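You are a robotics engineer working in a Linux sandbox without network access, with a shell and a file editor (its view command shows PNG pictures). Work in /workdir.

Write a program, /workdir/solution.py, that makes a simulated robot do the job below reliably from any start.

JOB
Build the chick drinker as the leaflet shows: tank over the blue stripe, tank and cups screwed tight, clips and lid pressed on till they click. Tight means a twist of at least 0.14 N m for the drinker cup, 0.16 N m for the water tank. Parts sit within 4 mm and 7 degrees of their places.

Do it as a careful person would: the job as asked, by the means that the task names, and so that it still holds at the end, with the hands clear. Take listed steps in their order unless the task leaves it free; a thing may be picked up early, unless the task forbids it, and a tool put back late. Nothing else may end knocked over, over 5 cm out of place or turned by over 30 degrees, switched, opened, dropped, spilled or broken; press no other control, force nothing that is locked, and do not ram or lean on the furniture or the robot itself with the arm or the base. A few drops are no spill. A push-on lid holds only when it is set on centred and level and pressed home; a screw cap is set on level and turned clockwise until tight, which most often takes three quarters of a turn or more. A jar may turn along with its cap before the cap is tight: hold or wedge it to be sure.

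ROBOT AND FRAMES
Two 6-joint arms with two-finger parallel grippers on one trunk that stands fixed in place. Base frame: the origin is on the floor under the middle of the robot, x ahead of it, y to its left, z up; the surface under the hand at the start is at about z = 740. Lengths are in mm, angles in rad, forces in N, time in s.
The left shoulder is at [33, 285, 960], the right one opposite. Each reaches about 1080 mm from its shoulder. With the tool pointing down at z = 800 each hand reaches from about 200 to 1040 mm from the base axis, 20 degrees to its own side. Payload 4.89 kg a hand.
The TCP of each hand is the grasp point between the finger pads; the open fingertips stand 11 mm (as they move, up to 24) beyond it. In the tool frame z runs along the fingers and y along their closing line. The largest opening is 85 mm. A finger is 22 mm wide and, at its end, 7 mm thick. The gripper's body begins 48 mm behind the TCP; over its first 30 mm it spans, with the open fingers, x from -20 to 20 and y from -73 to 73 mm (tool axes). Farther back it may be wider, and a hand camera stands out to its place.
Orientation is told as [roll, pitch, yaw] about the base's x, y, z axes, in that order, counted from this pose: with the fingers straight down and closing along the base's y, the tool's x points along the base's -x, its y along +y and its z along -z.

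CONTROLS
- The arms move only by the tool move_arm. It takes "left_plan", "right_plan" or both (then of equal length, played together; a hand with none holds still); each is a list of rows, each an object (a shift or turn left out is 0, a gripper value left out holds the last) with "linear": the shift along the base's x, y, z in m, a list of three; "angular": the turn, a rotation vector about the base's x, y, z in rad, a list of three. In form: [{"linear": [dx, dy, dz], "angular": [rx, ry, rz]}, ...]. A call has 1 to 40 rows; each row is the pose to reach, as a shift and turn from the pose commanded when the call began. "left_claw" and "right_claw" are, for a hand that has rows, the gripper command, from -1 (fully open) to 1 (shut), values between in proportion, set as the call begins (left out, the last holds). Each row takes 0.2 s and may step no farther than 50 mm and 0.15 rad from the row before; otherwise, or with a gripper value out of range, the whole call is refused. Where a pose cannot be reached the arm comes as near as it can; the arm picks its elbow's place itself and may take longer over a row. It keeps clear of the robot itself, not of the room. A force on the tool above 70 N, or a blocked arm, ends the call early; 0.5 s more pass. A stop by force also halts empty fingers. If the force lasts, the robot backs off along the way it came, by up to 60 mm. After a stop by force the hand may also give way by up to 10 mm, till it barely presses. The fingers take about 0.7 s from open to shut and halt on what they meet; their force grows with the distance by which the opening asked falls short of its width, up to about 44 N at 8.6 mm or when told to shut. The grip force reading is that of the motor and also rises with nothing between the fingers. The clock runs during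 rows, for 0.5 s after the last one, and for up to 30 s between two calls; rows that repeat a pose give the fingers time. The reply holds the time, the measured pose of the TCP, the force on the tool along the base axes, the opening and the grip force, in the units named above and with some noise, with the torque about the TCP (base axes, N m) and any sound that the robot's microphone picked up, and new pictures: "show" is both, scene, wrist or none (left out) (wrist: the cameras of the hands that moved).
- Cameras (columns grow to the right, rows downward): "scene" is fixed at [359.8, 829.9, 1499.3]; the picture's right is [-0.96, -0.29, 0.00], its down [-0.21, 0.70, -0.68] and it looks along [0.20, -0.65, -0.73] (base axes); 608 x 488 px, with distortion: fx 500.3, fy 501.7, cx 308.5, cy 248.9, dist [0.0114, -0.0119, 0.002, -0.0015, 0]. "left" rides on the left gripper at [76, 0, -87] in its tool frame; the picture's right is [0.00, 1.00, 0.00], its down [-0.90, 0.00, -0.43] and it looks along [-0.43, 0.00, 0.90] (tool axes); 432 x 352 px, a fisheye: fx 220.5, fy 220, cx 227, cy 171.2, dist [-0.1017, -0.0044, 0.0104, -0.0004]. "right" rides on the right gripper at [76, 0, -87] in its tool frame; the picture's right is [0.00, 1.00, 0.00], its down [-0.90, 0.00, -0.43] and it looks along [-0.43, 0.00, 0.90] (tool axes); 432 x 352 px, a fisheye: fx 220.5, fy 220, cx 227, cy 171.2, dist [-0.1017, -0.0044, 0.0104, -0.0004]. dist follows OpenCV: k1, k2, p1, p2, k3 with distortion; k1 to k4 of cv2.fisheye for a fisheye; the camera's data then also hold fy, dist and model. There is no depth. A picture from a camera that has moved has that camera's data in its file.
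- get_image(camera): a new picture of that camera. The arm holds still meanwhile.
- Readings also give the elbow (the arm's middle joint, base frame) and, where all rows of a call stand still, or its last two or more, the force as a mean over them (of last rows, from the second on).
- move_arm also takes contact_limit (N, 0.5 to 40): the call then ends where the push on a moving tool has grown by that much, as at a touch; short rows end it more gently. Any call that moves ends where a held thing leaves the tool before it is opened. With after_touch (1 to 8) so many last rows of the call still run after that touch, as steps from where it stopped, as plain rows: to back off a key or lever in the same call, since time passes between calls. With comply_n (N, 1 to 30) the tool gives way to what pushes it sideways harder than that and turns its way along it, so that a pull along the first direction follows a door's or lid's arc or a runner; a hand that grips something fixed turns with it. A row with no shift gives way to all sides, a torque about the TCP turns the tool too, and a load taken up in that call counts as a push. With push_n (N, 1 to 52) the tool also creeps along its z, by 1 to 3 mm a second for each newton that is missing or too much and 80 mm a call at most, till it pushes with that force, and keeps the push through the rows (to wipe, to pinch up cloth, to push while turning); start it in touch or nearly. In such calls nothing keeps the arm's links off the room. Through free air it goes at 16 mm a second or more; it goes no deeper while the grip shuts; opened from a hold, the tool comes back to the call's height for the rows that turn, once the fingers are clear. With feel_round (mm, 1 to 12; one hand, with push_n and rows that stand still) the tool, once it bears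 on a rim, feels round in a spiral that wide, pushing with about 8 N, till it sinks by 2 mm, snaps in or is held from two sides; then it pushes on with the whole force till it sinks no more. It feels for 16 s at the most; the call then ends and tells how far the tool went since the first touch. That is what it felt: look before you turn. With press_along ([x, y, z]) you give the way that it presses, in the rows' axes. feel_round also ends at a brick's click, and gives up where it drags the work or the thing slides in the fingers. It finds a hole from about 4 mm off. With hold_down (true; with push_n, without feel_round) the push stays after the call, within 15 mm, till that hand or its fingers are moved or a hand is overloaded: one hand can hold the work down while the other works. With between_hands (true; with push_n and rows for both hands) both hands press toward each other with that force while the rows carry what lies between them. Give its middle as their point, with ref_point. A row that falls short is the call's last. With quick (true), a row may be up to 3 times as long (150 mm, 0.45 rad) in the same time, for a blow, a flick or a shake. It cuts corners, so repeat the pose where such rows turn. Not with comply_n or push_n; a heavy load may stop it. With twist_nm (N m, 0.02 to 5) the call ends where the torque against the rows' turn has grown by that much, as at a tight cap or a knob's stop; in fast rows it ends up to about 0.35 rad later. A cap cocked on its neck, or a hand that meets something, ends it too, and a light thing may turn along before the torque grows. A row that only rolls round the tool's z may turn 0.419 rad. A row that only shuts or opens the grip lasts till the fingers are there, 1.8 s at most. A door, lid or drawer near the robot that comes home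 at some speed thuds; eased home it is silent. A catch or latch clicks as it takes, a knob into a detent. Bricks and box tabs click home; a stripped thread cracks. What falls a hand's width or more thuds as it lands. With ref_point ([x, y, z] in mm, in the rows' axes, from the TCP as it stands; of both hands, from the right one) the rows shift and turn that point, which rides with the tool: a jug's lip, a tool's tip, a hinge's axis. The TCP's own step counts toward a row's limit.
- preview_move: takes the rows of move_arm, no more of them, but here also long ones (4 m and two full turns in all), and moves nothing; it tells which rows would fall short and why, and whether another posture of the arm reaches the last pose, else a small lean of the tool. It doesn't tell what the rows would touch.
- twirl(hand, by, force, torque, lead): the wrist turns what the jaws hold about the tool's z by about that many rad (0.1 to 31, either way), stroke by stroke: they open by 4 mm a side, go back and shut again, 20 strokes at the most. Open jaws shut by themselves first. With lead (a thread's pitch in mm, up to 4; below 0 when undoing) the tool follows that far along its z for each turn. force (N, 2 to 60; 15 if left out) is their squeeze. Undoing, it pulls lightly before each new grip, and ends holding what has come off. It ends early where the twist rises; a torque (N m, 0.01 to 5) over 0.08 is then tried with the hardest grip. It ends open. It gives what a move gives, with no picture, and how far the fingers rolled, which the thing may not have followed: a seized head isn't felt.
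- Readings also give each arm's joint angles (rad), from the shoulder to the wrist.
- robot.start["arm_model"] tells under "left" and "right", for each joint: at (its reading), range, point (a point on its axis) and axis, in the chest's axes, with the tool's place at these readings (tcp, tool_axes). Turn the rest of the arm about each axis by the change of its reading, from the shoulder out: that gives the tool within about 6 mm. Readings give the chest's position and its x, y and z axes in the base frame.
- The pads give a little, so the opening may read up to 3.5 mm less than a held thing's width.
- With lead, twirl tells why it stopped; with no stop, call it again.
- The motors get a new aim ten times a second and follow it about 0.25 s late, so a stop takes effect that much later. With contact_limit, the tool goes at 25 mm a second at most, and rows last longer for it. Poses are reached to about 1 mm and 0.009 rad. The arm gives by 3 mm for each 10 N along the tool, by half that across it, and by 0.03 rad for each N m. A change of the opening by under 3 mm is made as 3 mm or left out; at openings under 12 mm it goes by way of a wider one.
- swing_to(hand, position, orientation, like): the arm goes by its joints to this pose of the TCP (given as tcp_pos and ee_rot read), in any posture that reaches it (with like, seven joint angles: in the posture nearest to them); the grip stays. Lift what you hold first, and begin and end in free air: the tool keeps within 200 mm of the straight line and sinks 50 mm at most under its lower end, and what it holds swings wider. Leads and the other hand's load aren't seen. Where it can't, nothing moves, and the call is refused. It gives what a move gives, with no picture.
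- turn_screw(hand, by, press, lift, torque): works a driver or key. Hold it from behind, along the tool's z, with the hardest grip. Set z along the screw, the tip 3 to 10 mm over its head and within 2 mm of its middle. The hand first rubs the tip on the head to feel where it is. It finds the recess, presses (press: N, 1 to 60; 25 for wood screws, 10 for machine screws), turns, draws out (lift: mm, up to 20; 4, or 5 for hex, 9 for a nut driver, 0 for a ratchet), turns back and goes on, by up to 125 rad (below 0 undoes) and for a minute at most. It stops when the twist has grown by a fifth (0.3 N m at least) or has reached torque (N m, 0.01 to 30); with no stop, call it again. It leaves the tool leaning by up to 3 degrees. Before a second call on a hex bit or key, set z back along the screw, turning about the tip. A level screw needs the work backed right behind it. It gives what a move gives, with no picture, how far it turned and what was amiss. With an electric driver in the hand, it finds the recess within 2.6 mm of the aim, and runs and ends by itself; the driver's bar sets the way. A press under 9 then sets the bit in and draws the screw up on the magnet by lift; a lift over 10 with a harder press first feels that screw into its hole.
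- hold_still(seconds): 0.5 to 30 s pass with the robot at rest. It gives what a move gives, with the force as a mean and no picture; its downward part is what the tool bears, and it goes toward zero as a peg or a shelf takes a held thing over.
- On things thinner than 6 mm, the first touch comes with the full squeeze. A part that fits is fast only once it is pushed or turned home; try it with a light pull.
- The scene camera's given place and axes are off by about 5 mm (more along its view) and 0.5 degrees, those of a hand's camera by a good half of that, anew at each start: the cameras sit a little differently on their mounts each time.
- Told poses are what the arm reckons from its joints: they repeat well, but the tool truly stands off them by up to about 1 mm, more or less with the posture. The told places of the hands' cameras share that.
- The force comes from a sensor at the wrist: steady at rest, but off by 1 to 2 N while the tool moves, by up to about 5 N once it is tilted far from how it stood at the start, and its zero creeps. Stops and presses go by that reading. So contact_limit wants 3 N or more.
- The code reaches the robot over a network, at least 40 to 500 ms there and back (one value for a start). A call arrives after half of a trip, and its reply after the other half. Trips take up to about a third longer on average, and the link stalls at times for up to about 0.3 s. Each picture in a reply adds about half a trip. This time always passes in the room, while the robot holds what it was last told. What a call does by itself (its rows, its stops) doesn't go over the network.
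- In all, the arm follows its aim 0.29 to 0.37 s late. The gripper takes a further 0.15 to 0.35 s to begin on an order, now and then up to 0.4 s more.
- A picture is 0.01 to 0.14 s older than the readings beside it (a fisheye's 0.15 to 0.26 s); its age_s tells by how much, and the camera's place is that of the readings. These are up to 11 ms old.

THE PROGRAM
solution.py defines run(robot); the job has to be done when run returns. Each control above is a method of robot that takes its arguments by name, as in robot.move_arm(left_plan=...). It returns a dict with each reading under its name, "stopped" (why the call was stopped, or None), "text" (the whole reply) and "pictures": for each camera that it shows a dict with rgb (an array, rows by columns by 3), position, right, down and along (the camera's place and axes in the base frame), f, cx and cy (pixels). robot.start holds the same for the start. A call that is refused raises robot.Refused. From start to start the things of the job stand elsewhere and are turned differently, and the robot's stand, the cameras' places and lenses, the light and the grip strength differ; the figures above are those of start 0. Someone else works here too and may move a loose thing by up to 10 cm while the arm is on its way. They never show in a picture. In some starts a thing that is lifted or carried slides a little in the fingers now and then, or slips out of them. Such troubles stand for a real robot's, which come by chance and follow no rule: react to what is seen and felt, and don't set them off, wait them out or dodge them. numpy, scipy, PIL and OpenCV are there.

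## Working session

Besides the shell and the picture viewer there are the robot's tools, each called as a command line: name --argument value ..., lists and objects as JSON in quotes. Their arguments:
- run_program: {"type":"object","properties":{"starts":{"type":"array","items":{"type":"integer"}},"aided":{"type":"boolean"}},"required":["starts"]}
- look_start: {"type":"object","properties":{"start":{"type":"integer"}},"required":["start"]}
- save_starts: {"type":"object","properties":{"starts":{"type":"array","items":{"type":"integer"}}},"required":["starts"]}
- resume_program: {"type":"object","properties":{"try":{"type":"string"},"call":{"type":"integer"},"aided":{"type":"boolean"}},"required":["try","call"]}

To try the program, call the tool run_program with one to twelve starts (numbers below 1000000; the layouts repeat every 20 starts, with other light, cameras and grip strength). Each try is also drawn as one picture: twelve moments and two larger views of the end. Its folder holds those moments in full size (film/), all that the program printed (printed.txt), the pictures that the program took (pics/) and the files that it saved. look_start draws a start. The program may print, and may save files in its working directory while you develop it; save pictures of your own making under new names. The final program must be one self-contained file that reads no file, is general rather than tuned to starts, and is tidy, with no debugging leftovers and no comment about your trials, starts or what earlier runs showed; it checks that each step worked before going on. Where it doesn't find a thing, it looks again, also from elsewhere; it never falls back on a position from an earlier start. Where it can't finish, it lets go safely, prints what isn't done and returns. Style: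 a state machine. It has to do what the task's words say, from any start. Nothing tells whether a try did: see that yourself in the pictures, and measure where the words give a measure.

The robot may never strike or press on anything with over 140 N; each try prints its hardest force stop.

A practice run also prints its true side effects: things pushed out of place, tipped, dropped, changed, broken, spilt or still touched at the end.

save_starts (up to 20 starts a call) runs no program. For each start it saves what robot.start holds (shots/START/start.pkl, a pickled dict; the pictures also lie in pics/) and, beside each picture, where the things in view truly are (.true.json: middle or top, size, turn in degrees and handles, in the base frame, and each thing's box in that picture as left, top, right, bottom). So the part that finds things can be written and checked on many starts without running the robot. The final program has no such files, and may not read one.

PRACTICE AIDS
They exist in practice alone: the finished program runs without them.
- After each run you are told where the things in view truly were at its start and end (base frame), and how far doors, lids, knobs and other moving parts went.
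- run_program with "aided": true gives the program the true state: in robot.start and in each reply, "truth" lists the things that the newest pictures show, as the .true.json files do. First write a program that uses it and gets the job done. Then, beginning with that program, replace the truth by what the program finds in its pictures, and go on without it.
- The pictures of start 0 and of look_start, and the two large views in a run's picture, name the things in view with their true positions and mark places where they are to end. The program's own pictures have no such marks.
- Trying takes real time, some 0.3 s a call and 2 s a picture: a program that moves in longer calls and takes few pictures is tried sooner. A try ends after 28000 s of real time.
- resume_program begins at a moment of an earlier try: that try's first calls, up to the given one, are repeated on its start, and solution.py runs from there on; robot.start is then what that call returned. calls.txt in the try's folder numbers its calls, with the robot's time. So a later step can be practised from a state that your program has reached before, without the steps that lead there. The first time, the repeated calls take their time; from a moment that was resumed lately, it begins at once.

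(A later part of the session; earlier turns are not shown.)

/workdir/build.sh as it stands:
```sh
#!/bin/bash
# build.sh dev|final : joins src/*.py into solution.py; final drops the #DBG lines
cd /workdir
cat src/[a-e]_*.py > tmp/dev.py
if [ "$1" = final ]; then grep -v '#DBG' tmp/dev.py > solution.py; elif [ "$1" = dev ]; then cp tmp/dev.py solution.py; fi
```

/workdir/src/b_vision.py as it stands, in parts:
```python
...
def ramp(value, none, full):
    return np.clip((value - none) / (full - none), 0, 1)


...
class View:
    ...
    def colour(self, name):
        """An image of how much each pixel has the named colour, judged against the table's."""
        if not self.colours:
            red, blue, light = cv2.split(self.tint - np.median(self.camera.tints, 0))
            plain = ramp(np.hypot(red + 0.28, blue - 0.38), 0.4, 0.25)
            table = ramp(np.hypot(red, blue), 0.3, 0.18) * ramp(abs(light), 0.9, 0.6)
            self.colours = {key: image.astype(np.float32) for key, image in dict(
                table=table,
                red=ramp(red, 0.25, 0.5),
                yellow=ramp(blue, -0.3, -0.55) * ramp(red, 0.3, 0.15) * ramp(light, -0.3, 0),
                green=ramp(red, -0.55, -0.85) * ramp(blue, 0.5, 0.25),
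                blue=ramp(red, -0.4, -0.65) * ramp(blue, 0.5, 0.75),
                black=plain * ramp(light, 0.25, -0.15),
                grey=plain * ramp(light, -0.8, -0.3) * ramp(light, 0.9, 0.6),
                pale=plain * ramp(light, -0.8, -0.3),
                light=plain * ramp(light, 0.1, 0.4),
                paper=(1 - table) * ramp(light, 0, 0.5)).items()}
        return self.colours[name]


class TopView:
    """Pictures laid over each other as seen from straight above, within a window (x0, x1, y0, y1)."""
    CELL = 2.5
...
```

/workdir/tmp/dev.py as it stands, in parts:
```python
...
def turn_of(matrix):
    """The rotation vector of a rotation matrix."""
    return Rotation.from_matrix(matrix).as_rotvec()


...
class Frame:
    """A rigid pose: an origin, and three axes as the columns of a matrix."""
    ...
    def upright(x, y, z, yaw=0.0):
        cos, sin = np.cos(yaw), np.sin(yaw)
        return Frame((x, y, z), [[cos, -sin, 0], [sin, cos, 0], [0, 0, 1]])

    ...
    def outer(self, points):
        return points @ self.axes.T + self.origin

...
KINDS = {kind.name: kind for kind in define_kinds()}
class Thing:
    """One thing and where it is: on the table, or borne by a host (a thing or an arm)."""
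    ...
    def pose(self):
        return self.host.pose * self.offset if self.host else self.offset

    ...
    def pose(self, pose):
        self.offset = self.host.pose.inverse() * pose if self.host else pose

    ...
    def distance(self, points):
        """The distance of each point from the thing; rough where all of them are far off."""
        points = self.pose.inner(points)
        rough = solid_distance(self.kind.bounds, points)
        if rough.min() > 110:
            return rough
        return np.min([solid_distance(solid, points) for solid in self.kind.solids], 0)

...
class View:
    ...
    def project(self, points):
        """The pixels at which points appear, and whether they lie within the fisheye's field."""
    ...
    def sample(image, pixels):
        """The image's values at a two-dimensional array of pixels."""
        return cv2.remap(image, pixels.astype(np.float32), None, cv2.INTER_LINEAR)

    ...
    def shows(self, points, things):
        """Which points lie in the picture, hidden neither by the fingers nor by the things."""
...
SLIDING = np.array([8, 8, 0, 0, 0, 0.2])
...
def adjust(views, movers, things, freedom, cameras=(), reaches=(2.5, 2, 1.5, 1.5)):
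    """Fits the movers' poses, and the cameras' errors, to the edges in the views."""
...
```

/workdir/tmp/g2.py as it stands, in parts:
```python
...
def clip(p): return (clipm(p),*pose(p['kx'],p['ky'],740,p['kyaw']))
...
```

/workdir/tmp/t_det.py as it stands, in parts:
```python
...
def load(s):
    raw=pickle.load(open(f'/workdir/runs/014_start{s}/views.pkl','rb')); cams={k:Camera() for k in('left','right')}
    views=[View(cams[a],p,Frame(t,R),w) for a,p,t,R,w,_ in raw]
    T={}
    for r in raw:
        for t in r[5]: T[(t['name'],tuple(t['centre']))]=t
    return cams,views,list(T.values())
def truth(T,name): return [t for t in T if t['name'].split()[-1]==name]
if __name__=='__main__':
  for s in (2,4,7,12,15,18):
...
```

```bash
cd /workdir && cat > tmp/t_lay.py <<'E'
from t_det import *
cams,views,T=load(int(sys.argv[1]))
out=[]
for v in (views[1],views[2],views[8]):
    c=v.colour; m=v.unmasked
    cls=np.dstack([c('blue')+c('pale')*.8, c('green')+c('yellow')+c('pale')*.8+c('table')*.2, c('red')+c('yellow')+c('pale')*.8+c('table')*.35])
    cls[...,0]+=c('black')*.5; cls[...,2]+=c('black')*.5
    out.append(np.vstack([v.lens['rgb'][...,::-1]*(0.6+0.4*m[...,None])+(1-m[...,None])*np.array([30,0,0]),np.clip(cls,0,1)*255]))
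cv2.imwrite('c.png',np.hstack(out).astype(np.uint8))
E
python tmp/t_lay.py 12
```

```text
(no output)
```

View /workdir/tmp/c.png

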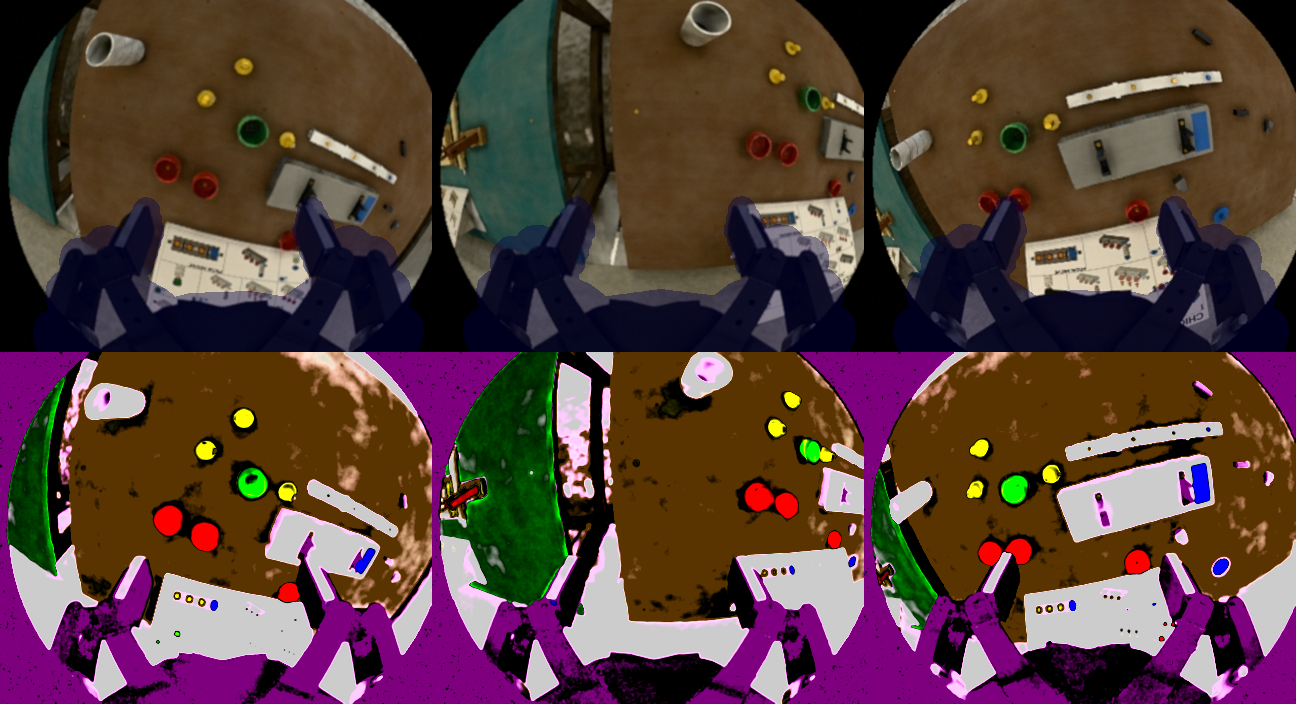

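```bash
cd /workdir && cat > tmp/t_col.py <<'E'
from t_det import *
from collections import defaultdict
def things_of(T):
    out=[]
    for t in T:
        n=t['name'].split()[-1]
        if n in KINDS and n!='leaflet': out.append(Thing(KINDS[n],Frame.upright(*t['centre'][:2],740,np.radians(t['yaw']))))
    return out
if __name__=='__main__':
  D=defaultdict(list)
  for s in (2,4,7,12,15,18):
    cams,views,T=load(s); th=things_of(T)
    for r in((6,4),(3,2,1.5)): adjust(views,th,th,SLIDING*[.2,.2,0,0,0,.1],list(cams.values()),r)
    print(s,[(c.error.origin,turn_of(c.error.axes)*100,np.median(c.tints,0)) for c in cams.values()])
    sx=truth(T,'stand')[0]['centre']
    for v in views:
        F=(v.tint-np.median(v.camera.tints,0)).astype(np.float32)
        def add(k,P,oth):
            P=P[v.shows(P,oth)]
            if len(P): D[k].append(v.sample(F,v.project(P)[0][None])[0])
        g=np.random.rand(6000,3)*[380,950,0]+[sx[0]-260,sx[1]-520,740.2]; d=np.min([t.distance(g) for t in th],0)
        add('table far',g[d>25][:600],th); add('table near',g[(d>5)&(d<15)],th)
        for t in th:
            b=t.kind.bounds; P=t.pose.outer(b.low+np.random.rand(300,3)*(b.high-b.low)); P=P[t.distance(P)<(-1.5 if t.kind.name=='clip' else -4)][:40]
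            if len(P): add(t.kind.name,P,[o for o in th if o is not t])
  import matplotlib; matplotlib.use('Agg'); import matplotlib.pyplot as plt
  fig,ax=plt.subplots(1,2,figsize=(13,6.5))
  for k,v in D.items():
    v=np.vstack(v); s=1+(v[:,0]*.28-v[:,1]*.38)/.223; h=(v[:,0]*.38+v[:,1]*.28)/.472
    print(f'{k:11s}',*[np.percentile(x,[1,10,50,90,99]) for x in (s,h,v[:,2])])
    i=np.random.permutation(len(v))[:500]; ax[0].plot(s[i],h[i],'.',ms=2,label=k); ax[1].plot(s[i],v[i,2],'.',ms=2)
  ax[0].legend(markerscale=6); ax[1].set_xlim(-1,3); plt.tight_layout(); plt.savefig('c.png',dpi=85)
E
python tmp/t_col.py
```

```text
2 [(array([ 0.24, -1.94, -3.32]), array([0.18, 0.11, 0.33]), array([ 0.26, -0.46,  4.29], dtype=float32)), (array([ 0.18, -1.66,  3.5 ]), array([-0.05,  0.14, -0.18]), array([ 0.25, -0.41,  4.41], dtype=float32))]
4 [(array([-3.64,  2.06, -2.52]), array([-0.12,  0.43,  0.21]), array([ 0.33, -0.5 ,  4.32], dtype=float32)), (array([-0.54, -0.35,  0.87]), array([-0.15,  0.17, -0.69]), array([ 0.29, -0.52,  4.24], dtype=float32))]
7 [(array([-3.61,  1.89,  1.47]), array([-0.46,  0.66, -0.14]), array([ 0.3 , -0.45,  4.21], dtype=float32)), (array([ 0.78,  3.11, -1.11]), array([-0.54, -0.34, -0.08]), array([ 0.4 , -0.54,  4.22], dtype=float32))]
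12 [(array([ 1.39,  2.1 , -5.36]), array([ 0.25,  0.36, -0.36]), array([ 0.31, -0.54,  4.25], dtype=float32)), (array([ 0.4 , -0.99,  0.45]), array([-0.61,  0.49,  0.33]), array([ 0.31, -0.57,  4.18], dtype=float32))]
15 [(array([ 1.36,  2.03, -1.49]), array([0.18, 0.29, 0.77]), array([ 0.32, -0.58,  4.26], dtype=float32)), (array([2.89, 1.7 , 2.49]), array([-0.23, -0.03, -0.47]), array([ 0.39, -0.61,  4.19], dtype=float32))]
18 [(array([ 0.61,  2.1 , -1.82]), array([-0.65,  0.5 , -0.01]), array([ 0.26, -0.38,  4.53], dtype=float32)), (array([-0.8 ,  2.42, -3.83]), array([-0.54,  0.37,  0.02]), array([ 0.28, -0.43,  4.47], dtype=float32))]Traceback (most recent call last):
  File "/workdir/tmp/t_col.py", line 26, in <module>
    import matplotlib; matplotlib.use('Agg'); import matplotlib.pyplot as plt
    ^^^^^^^^^^^^^^^^^
ModuleNotFoundError: No module named 'matplotlib'
```

```bash
cd /workdir && python - <<'E'
s=open('tmp/t_col.py').read()
s=s[:s.index('  import matplotlib')]+'''  for k,v in D.items():
    v=np.vstack(v); s=1+(v[:,0]*.28-v[:,1]*.38)/.223; h=(v[:,0]*.38+v[:,1]*.28)/.472
    print(f'{k:11s}',*[np.percentile(x,[1,10,50,90,99]) for x in (s,h,v[:,2])])
'''
s=s.replace("    print(s,[(c.error","    #print(s,[(c.error")
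open('tmp/t_col.py','w').write(s)
E
python tmp/t_col.py
```

```text
table far   [0.63 0.83 1.03 1.26 1.5 ] [-0.1  -0.04 -0.    0.03  0.06] [-0.24 -0.11  0.01  0.13  0.24]
table near  [-0.03  0.82  1.28  1.95  2.81] [-0.46 -0.19 -0.05  0.03  0.17] [-0.93 -0.57 -0.24 -0.02  0.42]
pipe        [-0.58 -0.19 -0.06  0.15  0.7 ] [-0.09 -0.01  0.02  0.05  0.07] [0.22 0.67 1.04 1.18 1.24]
plug        [-0.54 -0.27 -0.14  0.22  0.74] [-0.05 -0.01  0.03  0.07  0.14] [-1.44 -0.83 -0.05  0.29  0.4 ]
float       [1.58 1.96 2.72 4.12 5.16] [-1.53 -1.17 -0.7  -0.47 -0.34] [0.3  0.49 0.71 0.89 1.01]
strainer    [-0.69 -0.1   0.4   1.09  1.88] [-2.49 -2.15 -1.54 -0.84 -0.34] [-1.5  -1.04 -0.31  0.12  0.38]
clip        [-0.17  0.01  0.36  1.24  2.01] [-0.22 -0.06  0.02  0.08  0.13] [-1.53 -1.   -0.53 -0.32 -0.09]
cup         [1.11 1.78 3.21 3.83 4.21] [0.03 0.45 0.75 1.31 1.74] [-2.42 -2.03 -1.21 -0.64  0.09]
tank        [-0.29 -0.2  -0.05  0.15  0.43] [-0.09 -0.02  0.02  0.05  0.06] [-0.55  0.18  0.77  1.01  1.14]
lid         [-3.85 -2.93 -1.92 -1.48 -1.05] [-1.03 -0.56 -0.24 -0.07  0.02] [-0.69 -0.22  0.08  0.37  0.53]
stand       [-2.09 -0.35  0.03  0.23  0.81] [-0.29 -0.07  0.    0.04  0.06] [-1.45 -0.26  0.49  0.65  0.71]
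```

```bash
cd /workdir && python - <<'E'
s=open('src/b_vision.py').read()
a=s.index("            red, blue, light = cv2.split(self.tint - np.median"); b=s.index("        return self.colours[name]")
s=s[:a]+'''            red, blue, light = cv2.split(self.tint - np.median(self.camera.tints, 0))
            warmth = 1 + 1.26 * red - 1.7 * blue  # 0 for grey, 1 for the table's brown
            hue = 0.8 * red + 0.6 * blue  # above 0 towards red, below 0 towards green
            tan = ramp(abs(hue), 0.35, 0.2)
            plain = tan * ramp(abs(warmth + 0.1), 0.75, 0.45)
            black = tan * ramp(light, -0.05, -0.35) * ramp(warmth, 1.3, 0.8)
            table = tan * ramp(warmth, 0.35, 0.6) * ramp(light, 0.6, 0.35) * (1 - black)
            self.colours = dict(
                table=table,
                black=black,
                red=ramp(hue, 0.2, 0.4),
                yellow=ramp(hue, -0.2, -0.4) * ramp(warmth, 1.2, 1.6) * ramp(light, 0, 0.3),
                green=ramp(hue, -0.4, -0.7) * ramp(warmth, 1.8, 1.3),
                blue=ramp(warmth, -0.6, -1.1),
                grey=plain * ramp(light, -0.9, -0.3) * ramp(light, 0.8, 0.5),
                pale=plain * ramp(light, -0.8, -0.3),
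                light=plain * ramp(light, 0.1, 0.4),
                paper=(1 - table) * ramp(light, 0.2, 0.7))
'''+s[b:]
s=s.replace("    return np.clip((value - none) / (full - none), 0, 1)","    return np.clip((value - none) / (full - none), 0, 1).astype(np.float32)")
open('src/b_vision.py','w').write(s)
E
./build.sh; python tmp/t_det.py | cut -c1-170; python tmp/t_lay.py 7
```

```text
start 2
   stand 0.69(d2 a0) FALSE0.15(362,758)
   leaflet 0.67<892.5 25.0 740.0 y-0.075 t0.000> ([988.0, 16.0, 873.0], -93.0) 0.37<357.5 60.0 740.0 y-0.575 t0.000> ([988.0, 16.0, 873.0], -93.0) 0.26<632.5 172.5 740.0 
   pipe 0.40(d3 a0) FALSE0.27(892,-40) FALSE0.27(900,132) FALSE0.25(645,132)
   clip 0.77(d6 a177) 0.73(d2 a-3) FALSE0.30(1110,-272) FALSE0.28(592,502) FALSE0.27(655,418)
   plug 0.68(d4 a-5) 0.63(d3 a0) FALSE0.35(400,-520) FALSE0.35(1105,660) FALSE0.34(988,-520)
   cup 0.65(d4) 0.60(d1) 0.58(d3)
   float 0.67(d2) 0.60(d3) 0.50(d3) FALSE0.19(280,510) FALSE0.16(280,-372) FALSE0.15(915,-252)
   tank 0.45(d3) FALSE0.40(915,218) FALSE0.38(898,-172) FALSE0.37(892,-110)
   strainer 0.41(d2)
   lid 0.49(d4) FALSE0.18(715,265) FALSE0.15(280,520) FALSE0.15(658,260)
  time 13.5
start 4
   stand 0.69(d0 a0) FALSE0.27(1125,-438) FALSE0.17(325,642) FALSE0.16(332,450)
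   leaflet 0.55<1032.5 132.5 740.0 y-0.075 t0.000> ([1136.0, 95.0, 873.0], -91.0) 0.28<1075.0 -162.5 740.0 y0.300 t0.000> ([1136.0, 95.0, 873.0], -91.0) 0.27<782.5 292.5 
   pipe 0.43(d2 a-0) FALSE0.28(360,628) FALSE0.26(1035,198) FALSE0.26(792,238)
   clip 0.78(d2 a-177) 0.63(d2 a5) FALSE0.41(885,462) FALSE0.40(1068,752) FALSE0.29(595,495)
   plug 0.73(d4 a5) 0.67(d1 a7) FALSE0.38(888,95) FALSE0.37(1248,630) FALSE0.36(1250,562)
   cup 0.65(d2) 0.63(d3) 0.61(d3)
   float 0.64(d1) 0.58(d2) 0.50(d2) FALSE0.13(898,-28)
   tank 0.48(d8) FALSE0.32(405,-422) FALSE0.32(1040,-25) FALSE0.31(1092,-420)
   strainer 0.39(d2)
   lid 0.56(d0) FALSE0.19(872,360) FALSE0.15(808,362)
  time 13.3
start 7
   stand 0.67(d2 a0) FALSE0.16(322,-500) FALSE0.16(315,688) FALSE0.16(330,448)
   leaflet 0.71<1010.0 30.0 740.0 y0.025 t0.000> ([1114.0, 32.0, 873.0], -88.0) 0.46<682.5 70.0 740.0 y0.050 t0.000> ([1114.0, 32.0, 873.0], -88.0) 0.32<1065.0 -262.5 740
   pipe 0.47(d2 a-1) FALSE0.28(358,540) FALSE0.27(878,82) FALSE0.26(355,-492)
   clip 0.75(d1 a4) 0.74(d4 a-176) FALSE0.41(945,198) FALSE0.36(892,725) FALSE0.27(842,725)
   plug 0.65(d3 a-2) 0.48(d3 a149) FALSE0.46(1115,718) FALSE0.37(788,215) FALSE0.36(780,362)
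   cup 0.66(d2) 0.64(d4) 0.58(d1)
   float 0.64(d2) 0.54(d5) 0.47(d2) FALSE0.15(865,-428)
   tank 0.48(d15) FALSE0.38(1158,-268) FALSE0.36(1020,-102) FALSE0.31(950,190)
   strainer 0.40(d2)
   lid 0.55(d3) FALSE0.17(872,210)
  time 13.3
start 12
   stand 0.73(d2 a0) FALSE0.26(1130,-440) FALSE0.22(1060,292) FALSE0.17(328,645)
   leaflet 0.68<1027.5 92.5 740.0 y-0.025 t0.000> ([1127.0, 94.0, 873.0], -91.0) 0.48<710.0 270.0 740.0 y-0.050 t0.000> ([1127.0, 94.0, 873.0], -91.0) 0.27<1105.0 -195.0 
   pipe 0.55(d3 a0) FALSE0.28(365,530) FALSE0.27(365,702) FALSE0.27(1020,-15)
   clip 0.86(d3 a177) 0.84(d3 a1) FALSE0.40(870,590) FALSE0.38(938,292) FALSE0.33(1065,430)
   plug 0.71(d2 a7) 0.66(d4 a-9) FALSE0.48(825,492) FALSE0.40(645,425) FALSE0.37(792,88)
   cup 0.65(d3) 0.63(d3) 0.48(d6)
   float 0.57(d4) 0.56(d3) 0.52(d5)
   tank 0.44(d5) FALSE0.34(408,-425) FALSE0.33(1028,-62) FALSE0.31(368,580)
   strainer 0.42(d3)
   lid 0.43(d5) FALSE0.21(872,365) FALSE0.17(812,365)
  time 13.6
start 15
   stand 0.71(d4 a0) FALSE0.16(280,-520) FALSE0.16(355,750) FALSE0.16(280,430)
   leaflet 0.53<975.0 -150.0 740.0 y0.175 t0.000> ([1071.0, -66.0, 873.0], -83.0) 0.46<572.5 250.0 740.0 y0.475 t0.000> ([1071.0, -66.0, 873.0], -83.0) 0.31<967.5 147.5 7
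   pipe 0.45(d2 a-0) FALSE0.30(305,-455) FALSE0.29(310,538) FALSE0.27(828,78)
   clip 0.78(d3 a2) 0.77(d2 a179) FALSE0.33(905,300) FALSE0.33(868,722) FALSE0.26(745,458)
   plug 0.67(d2 a-8) 0.63(d1 a-7) FALSE0.38(762,285) FALSE0.35(1205,-362) FALSE0.35(932,738)
   cup 0.65(d1) 0.59(d8) 0.57(d5)
   float 0.58(d4) 0.55(d6) 0.54(d3) FALSE0.15(940,-305)
   tank FALSE0.38(992,-235) 0.36(d3) FALSE0.30(468,720) FALSE0.30(408,715)
   strainer 0.38(d5)
   lid 0.61(d1) FALSE0.18(818,212) FALSE0.15(758,208)
  time 13.8
start 18
   stand 0.63(d6 a-2) FALSE0.18(358,558) FALSE0.17(358,-332) FALSE0.17(358,758)
   leaflet 0.66<1027.5 165.0 740.0 y-0.075 t0.000> ([1132.0, 160.0, 873.0], -94.0) 0.47<717.5 130.0 740.0 y0.025 t0.000> ([1132.0, 160.0, 873.0], -94.0) 0.25<1140.0 440.0
   pipe 0.46(d5 a0) FALSE0.28(405,638) FALSE0.27(1018,68) FALSE0.27(405,465)
   clip 0.71(d3 a1) 0.62(d5 a-2) FALSE0.36(972,462) FALSE0.23(652,412) FALSE0.23(812,-420)
   plug 0.75(d4 a5) 0.60(d5 a12) FALSE0.43(672,385) FALSE0.39(840,362) FALSE0.36(795,285)
   cup 0.64(d3) 0.63(d5) 0.61(d3)
   float 0.67(d2) 0.66(d4) 0.64(d5)
   tank 0.47(d10) FALSE0.39(1020,35) FALSE0.32(1052,360) FALSE0.30(1128,-418)
   strainer 0.20(d5)
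   lid 0.49(d5) FALSE0.20(925,360) FALSE0.13(878,370)
  time 14.1
```

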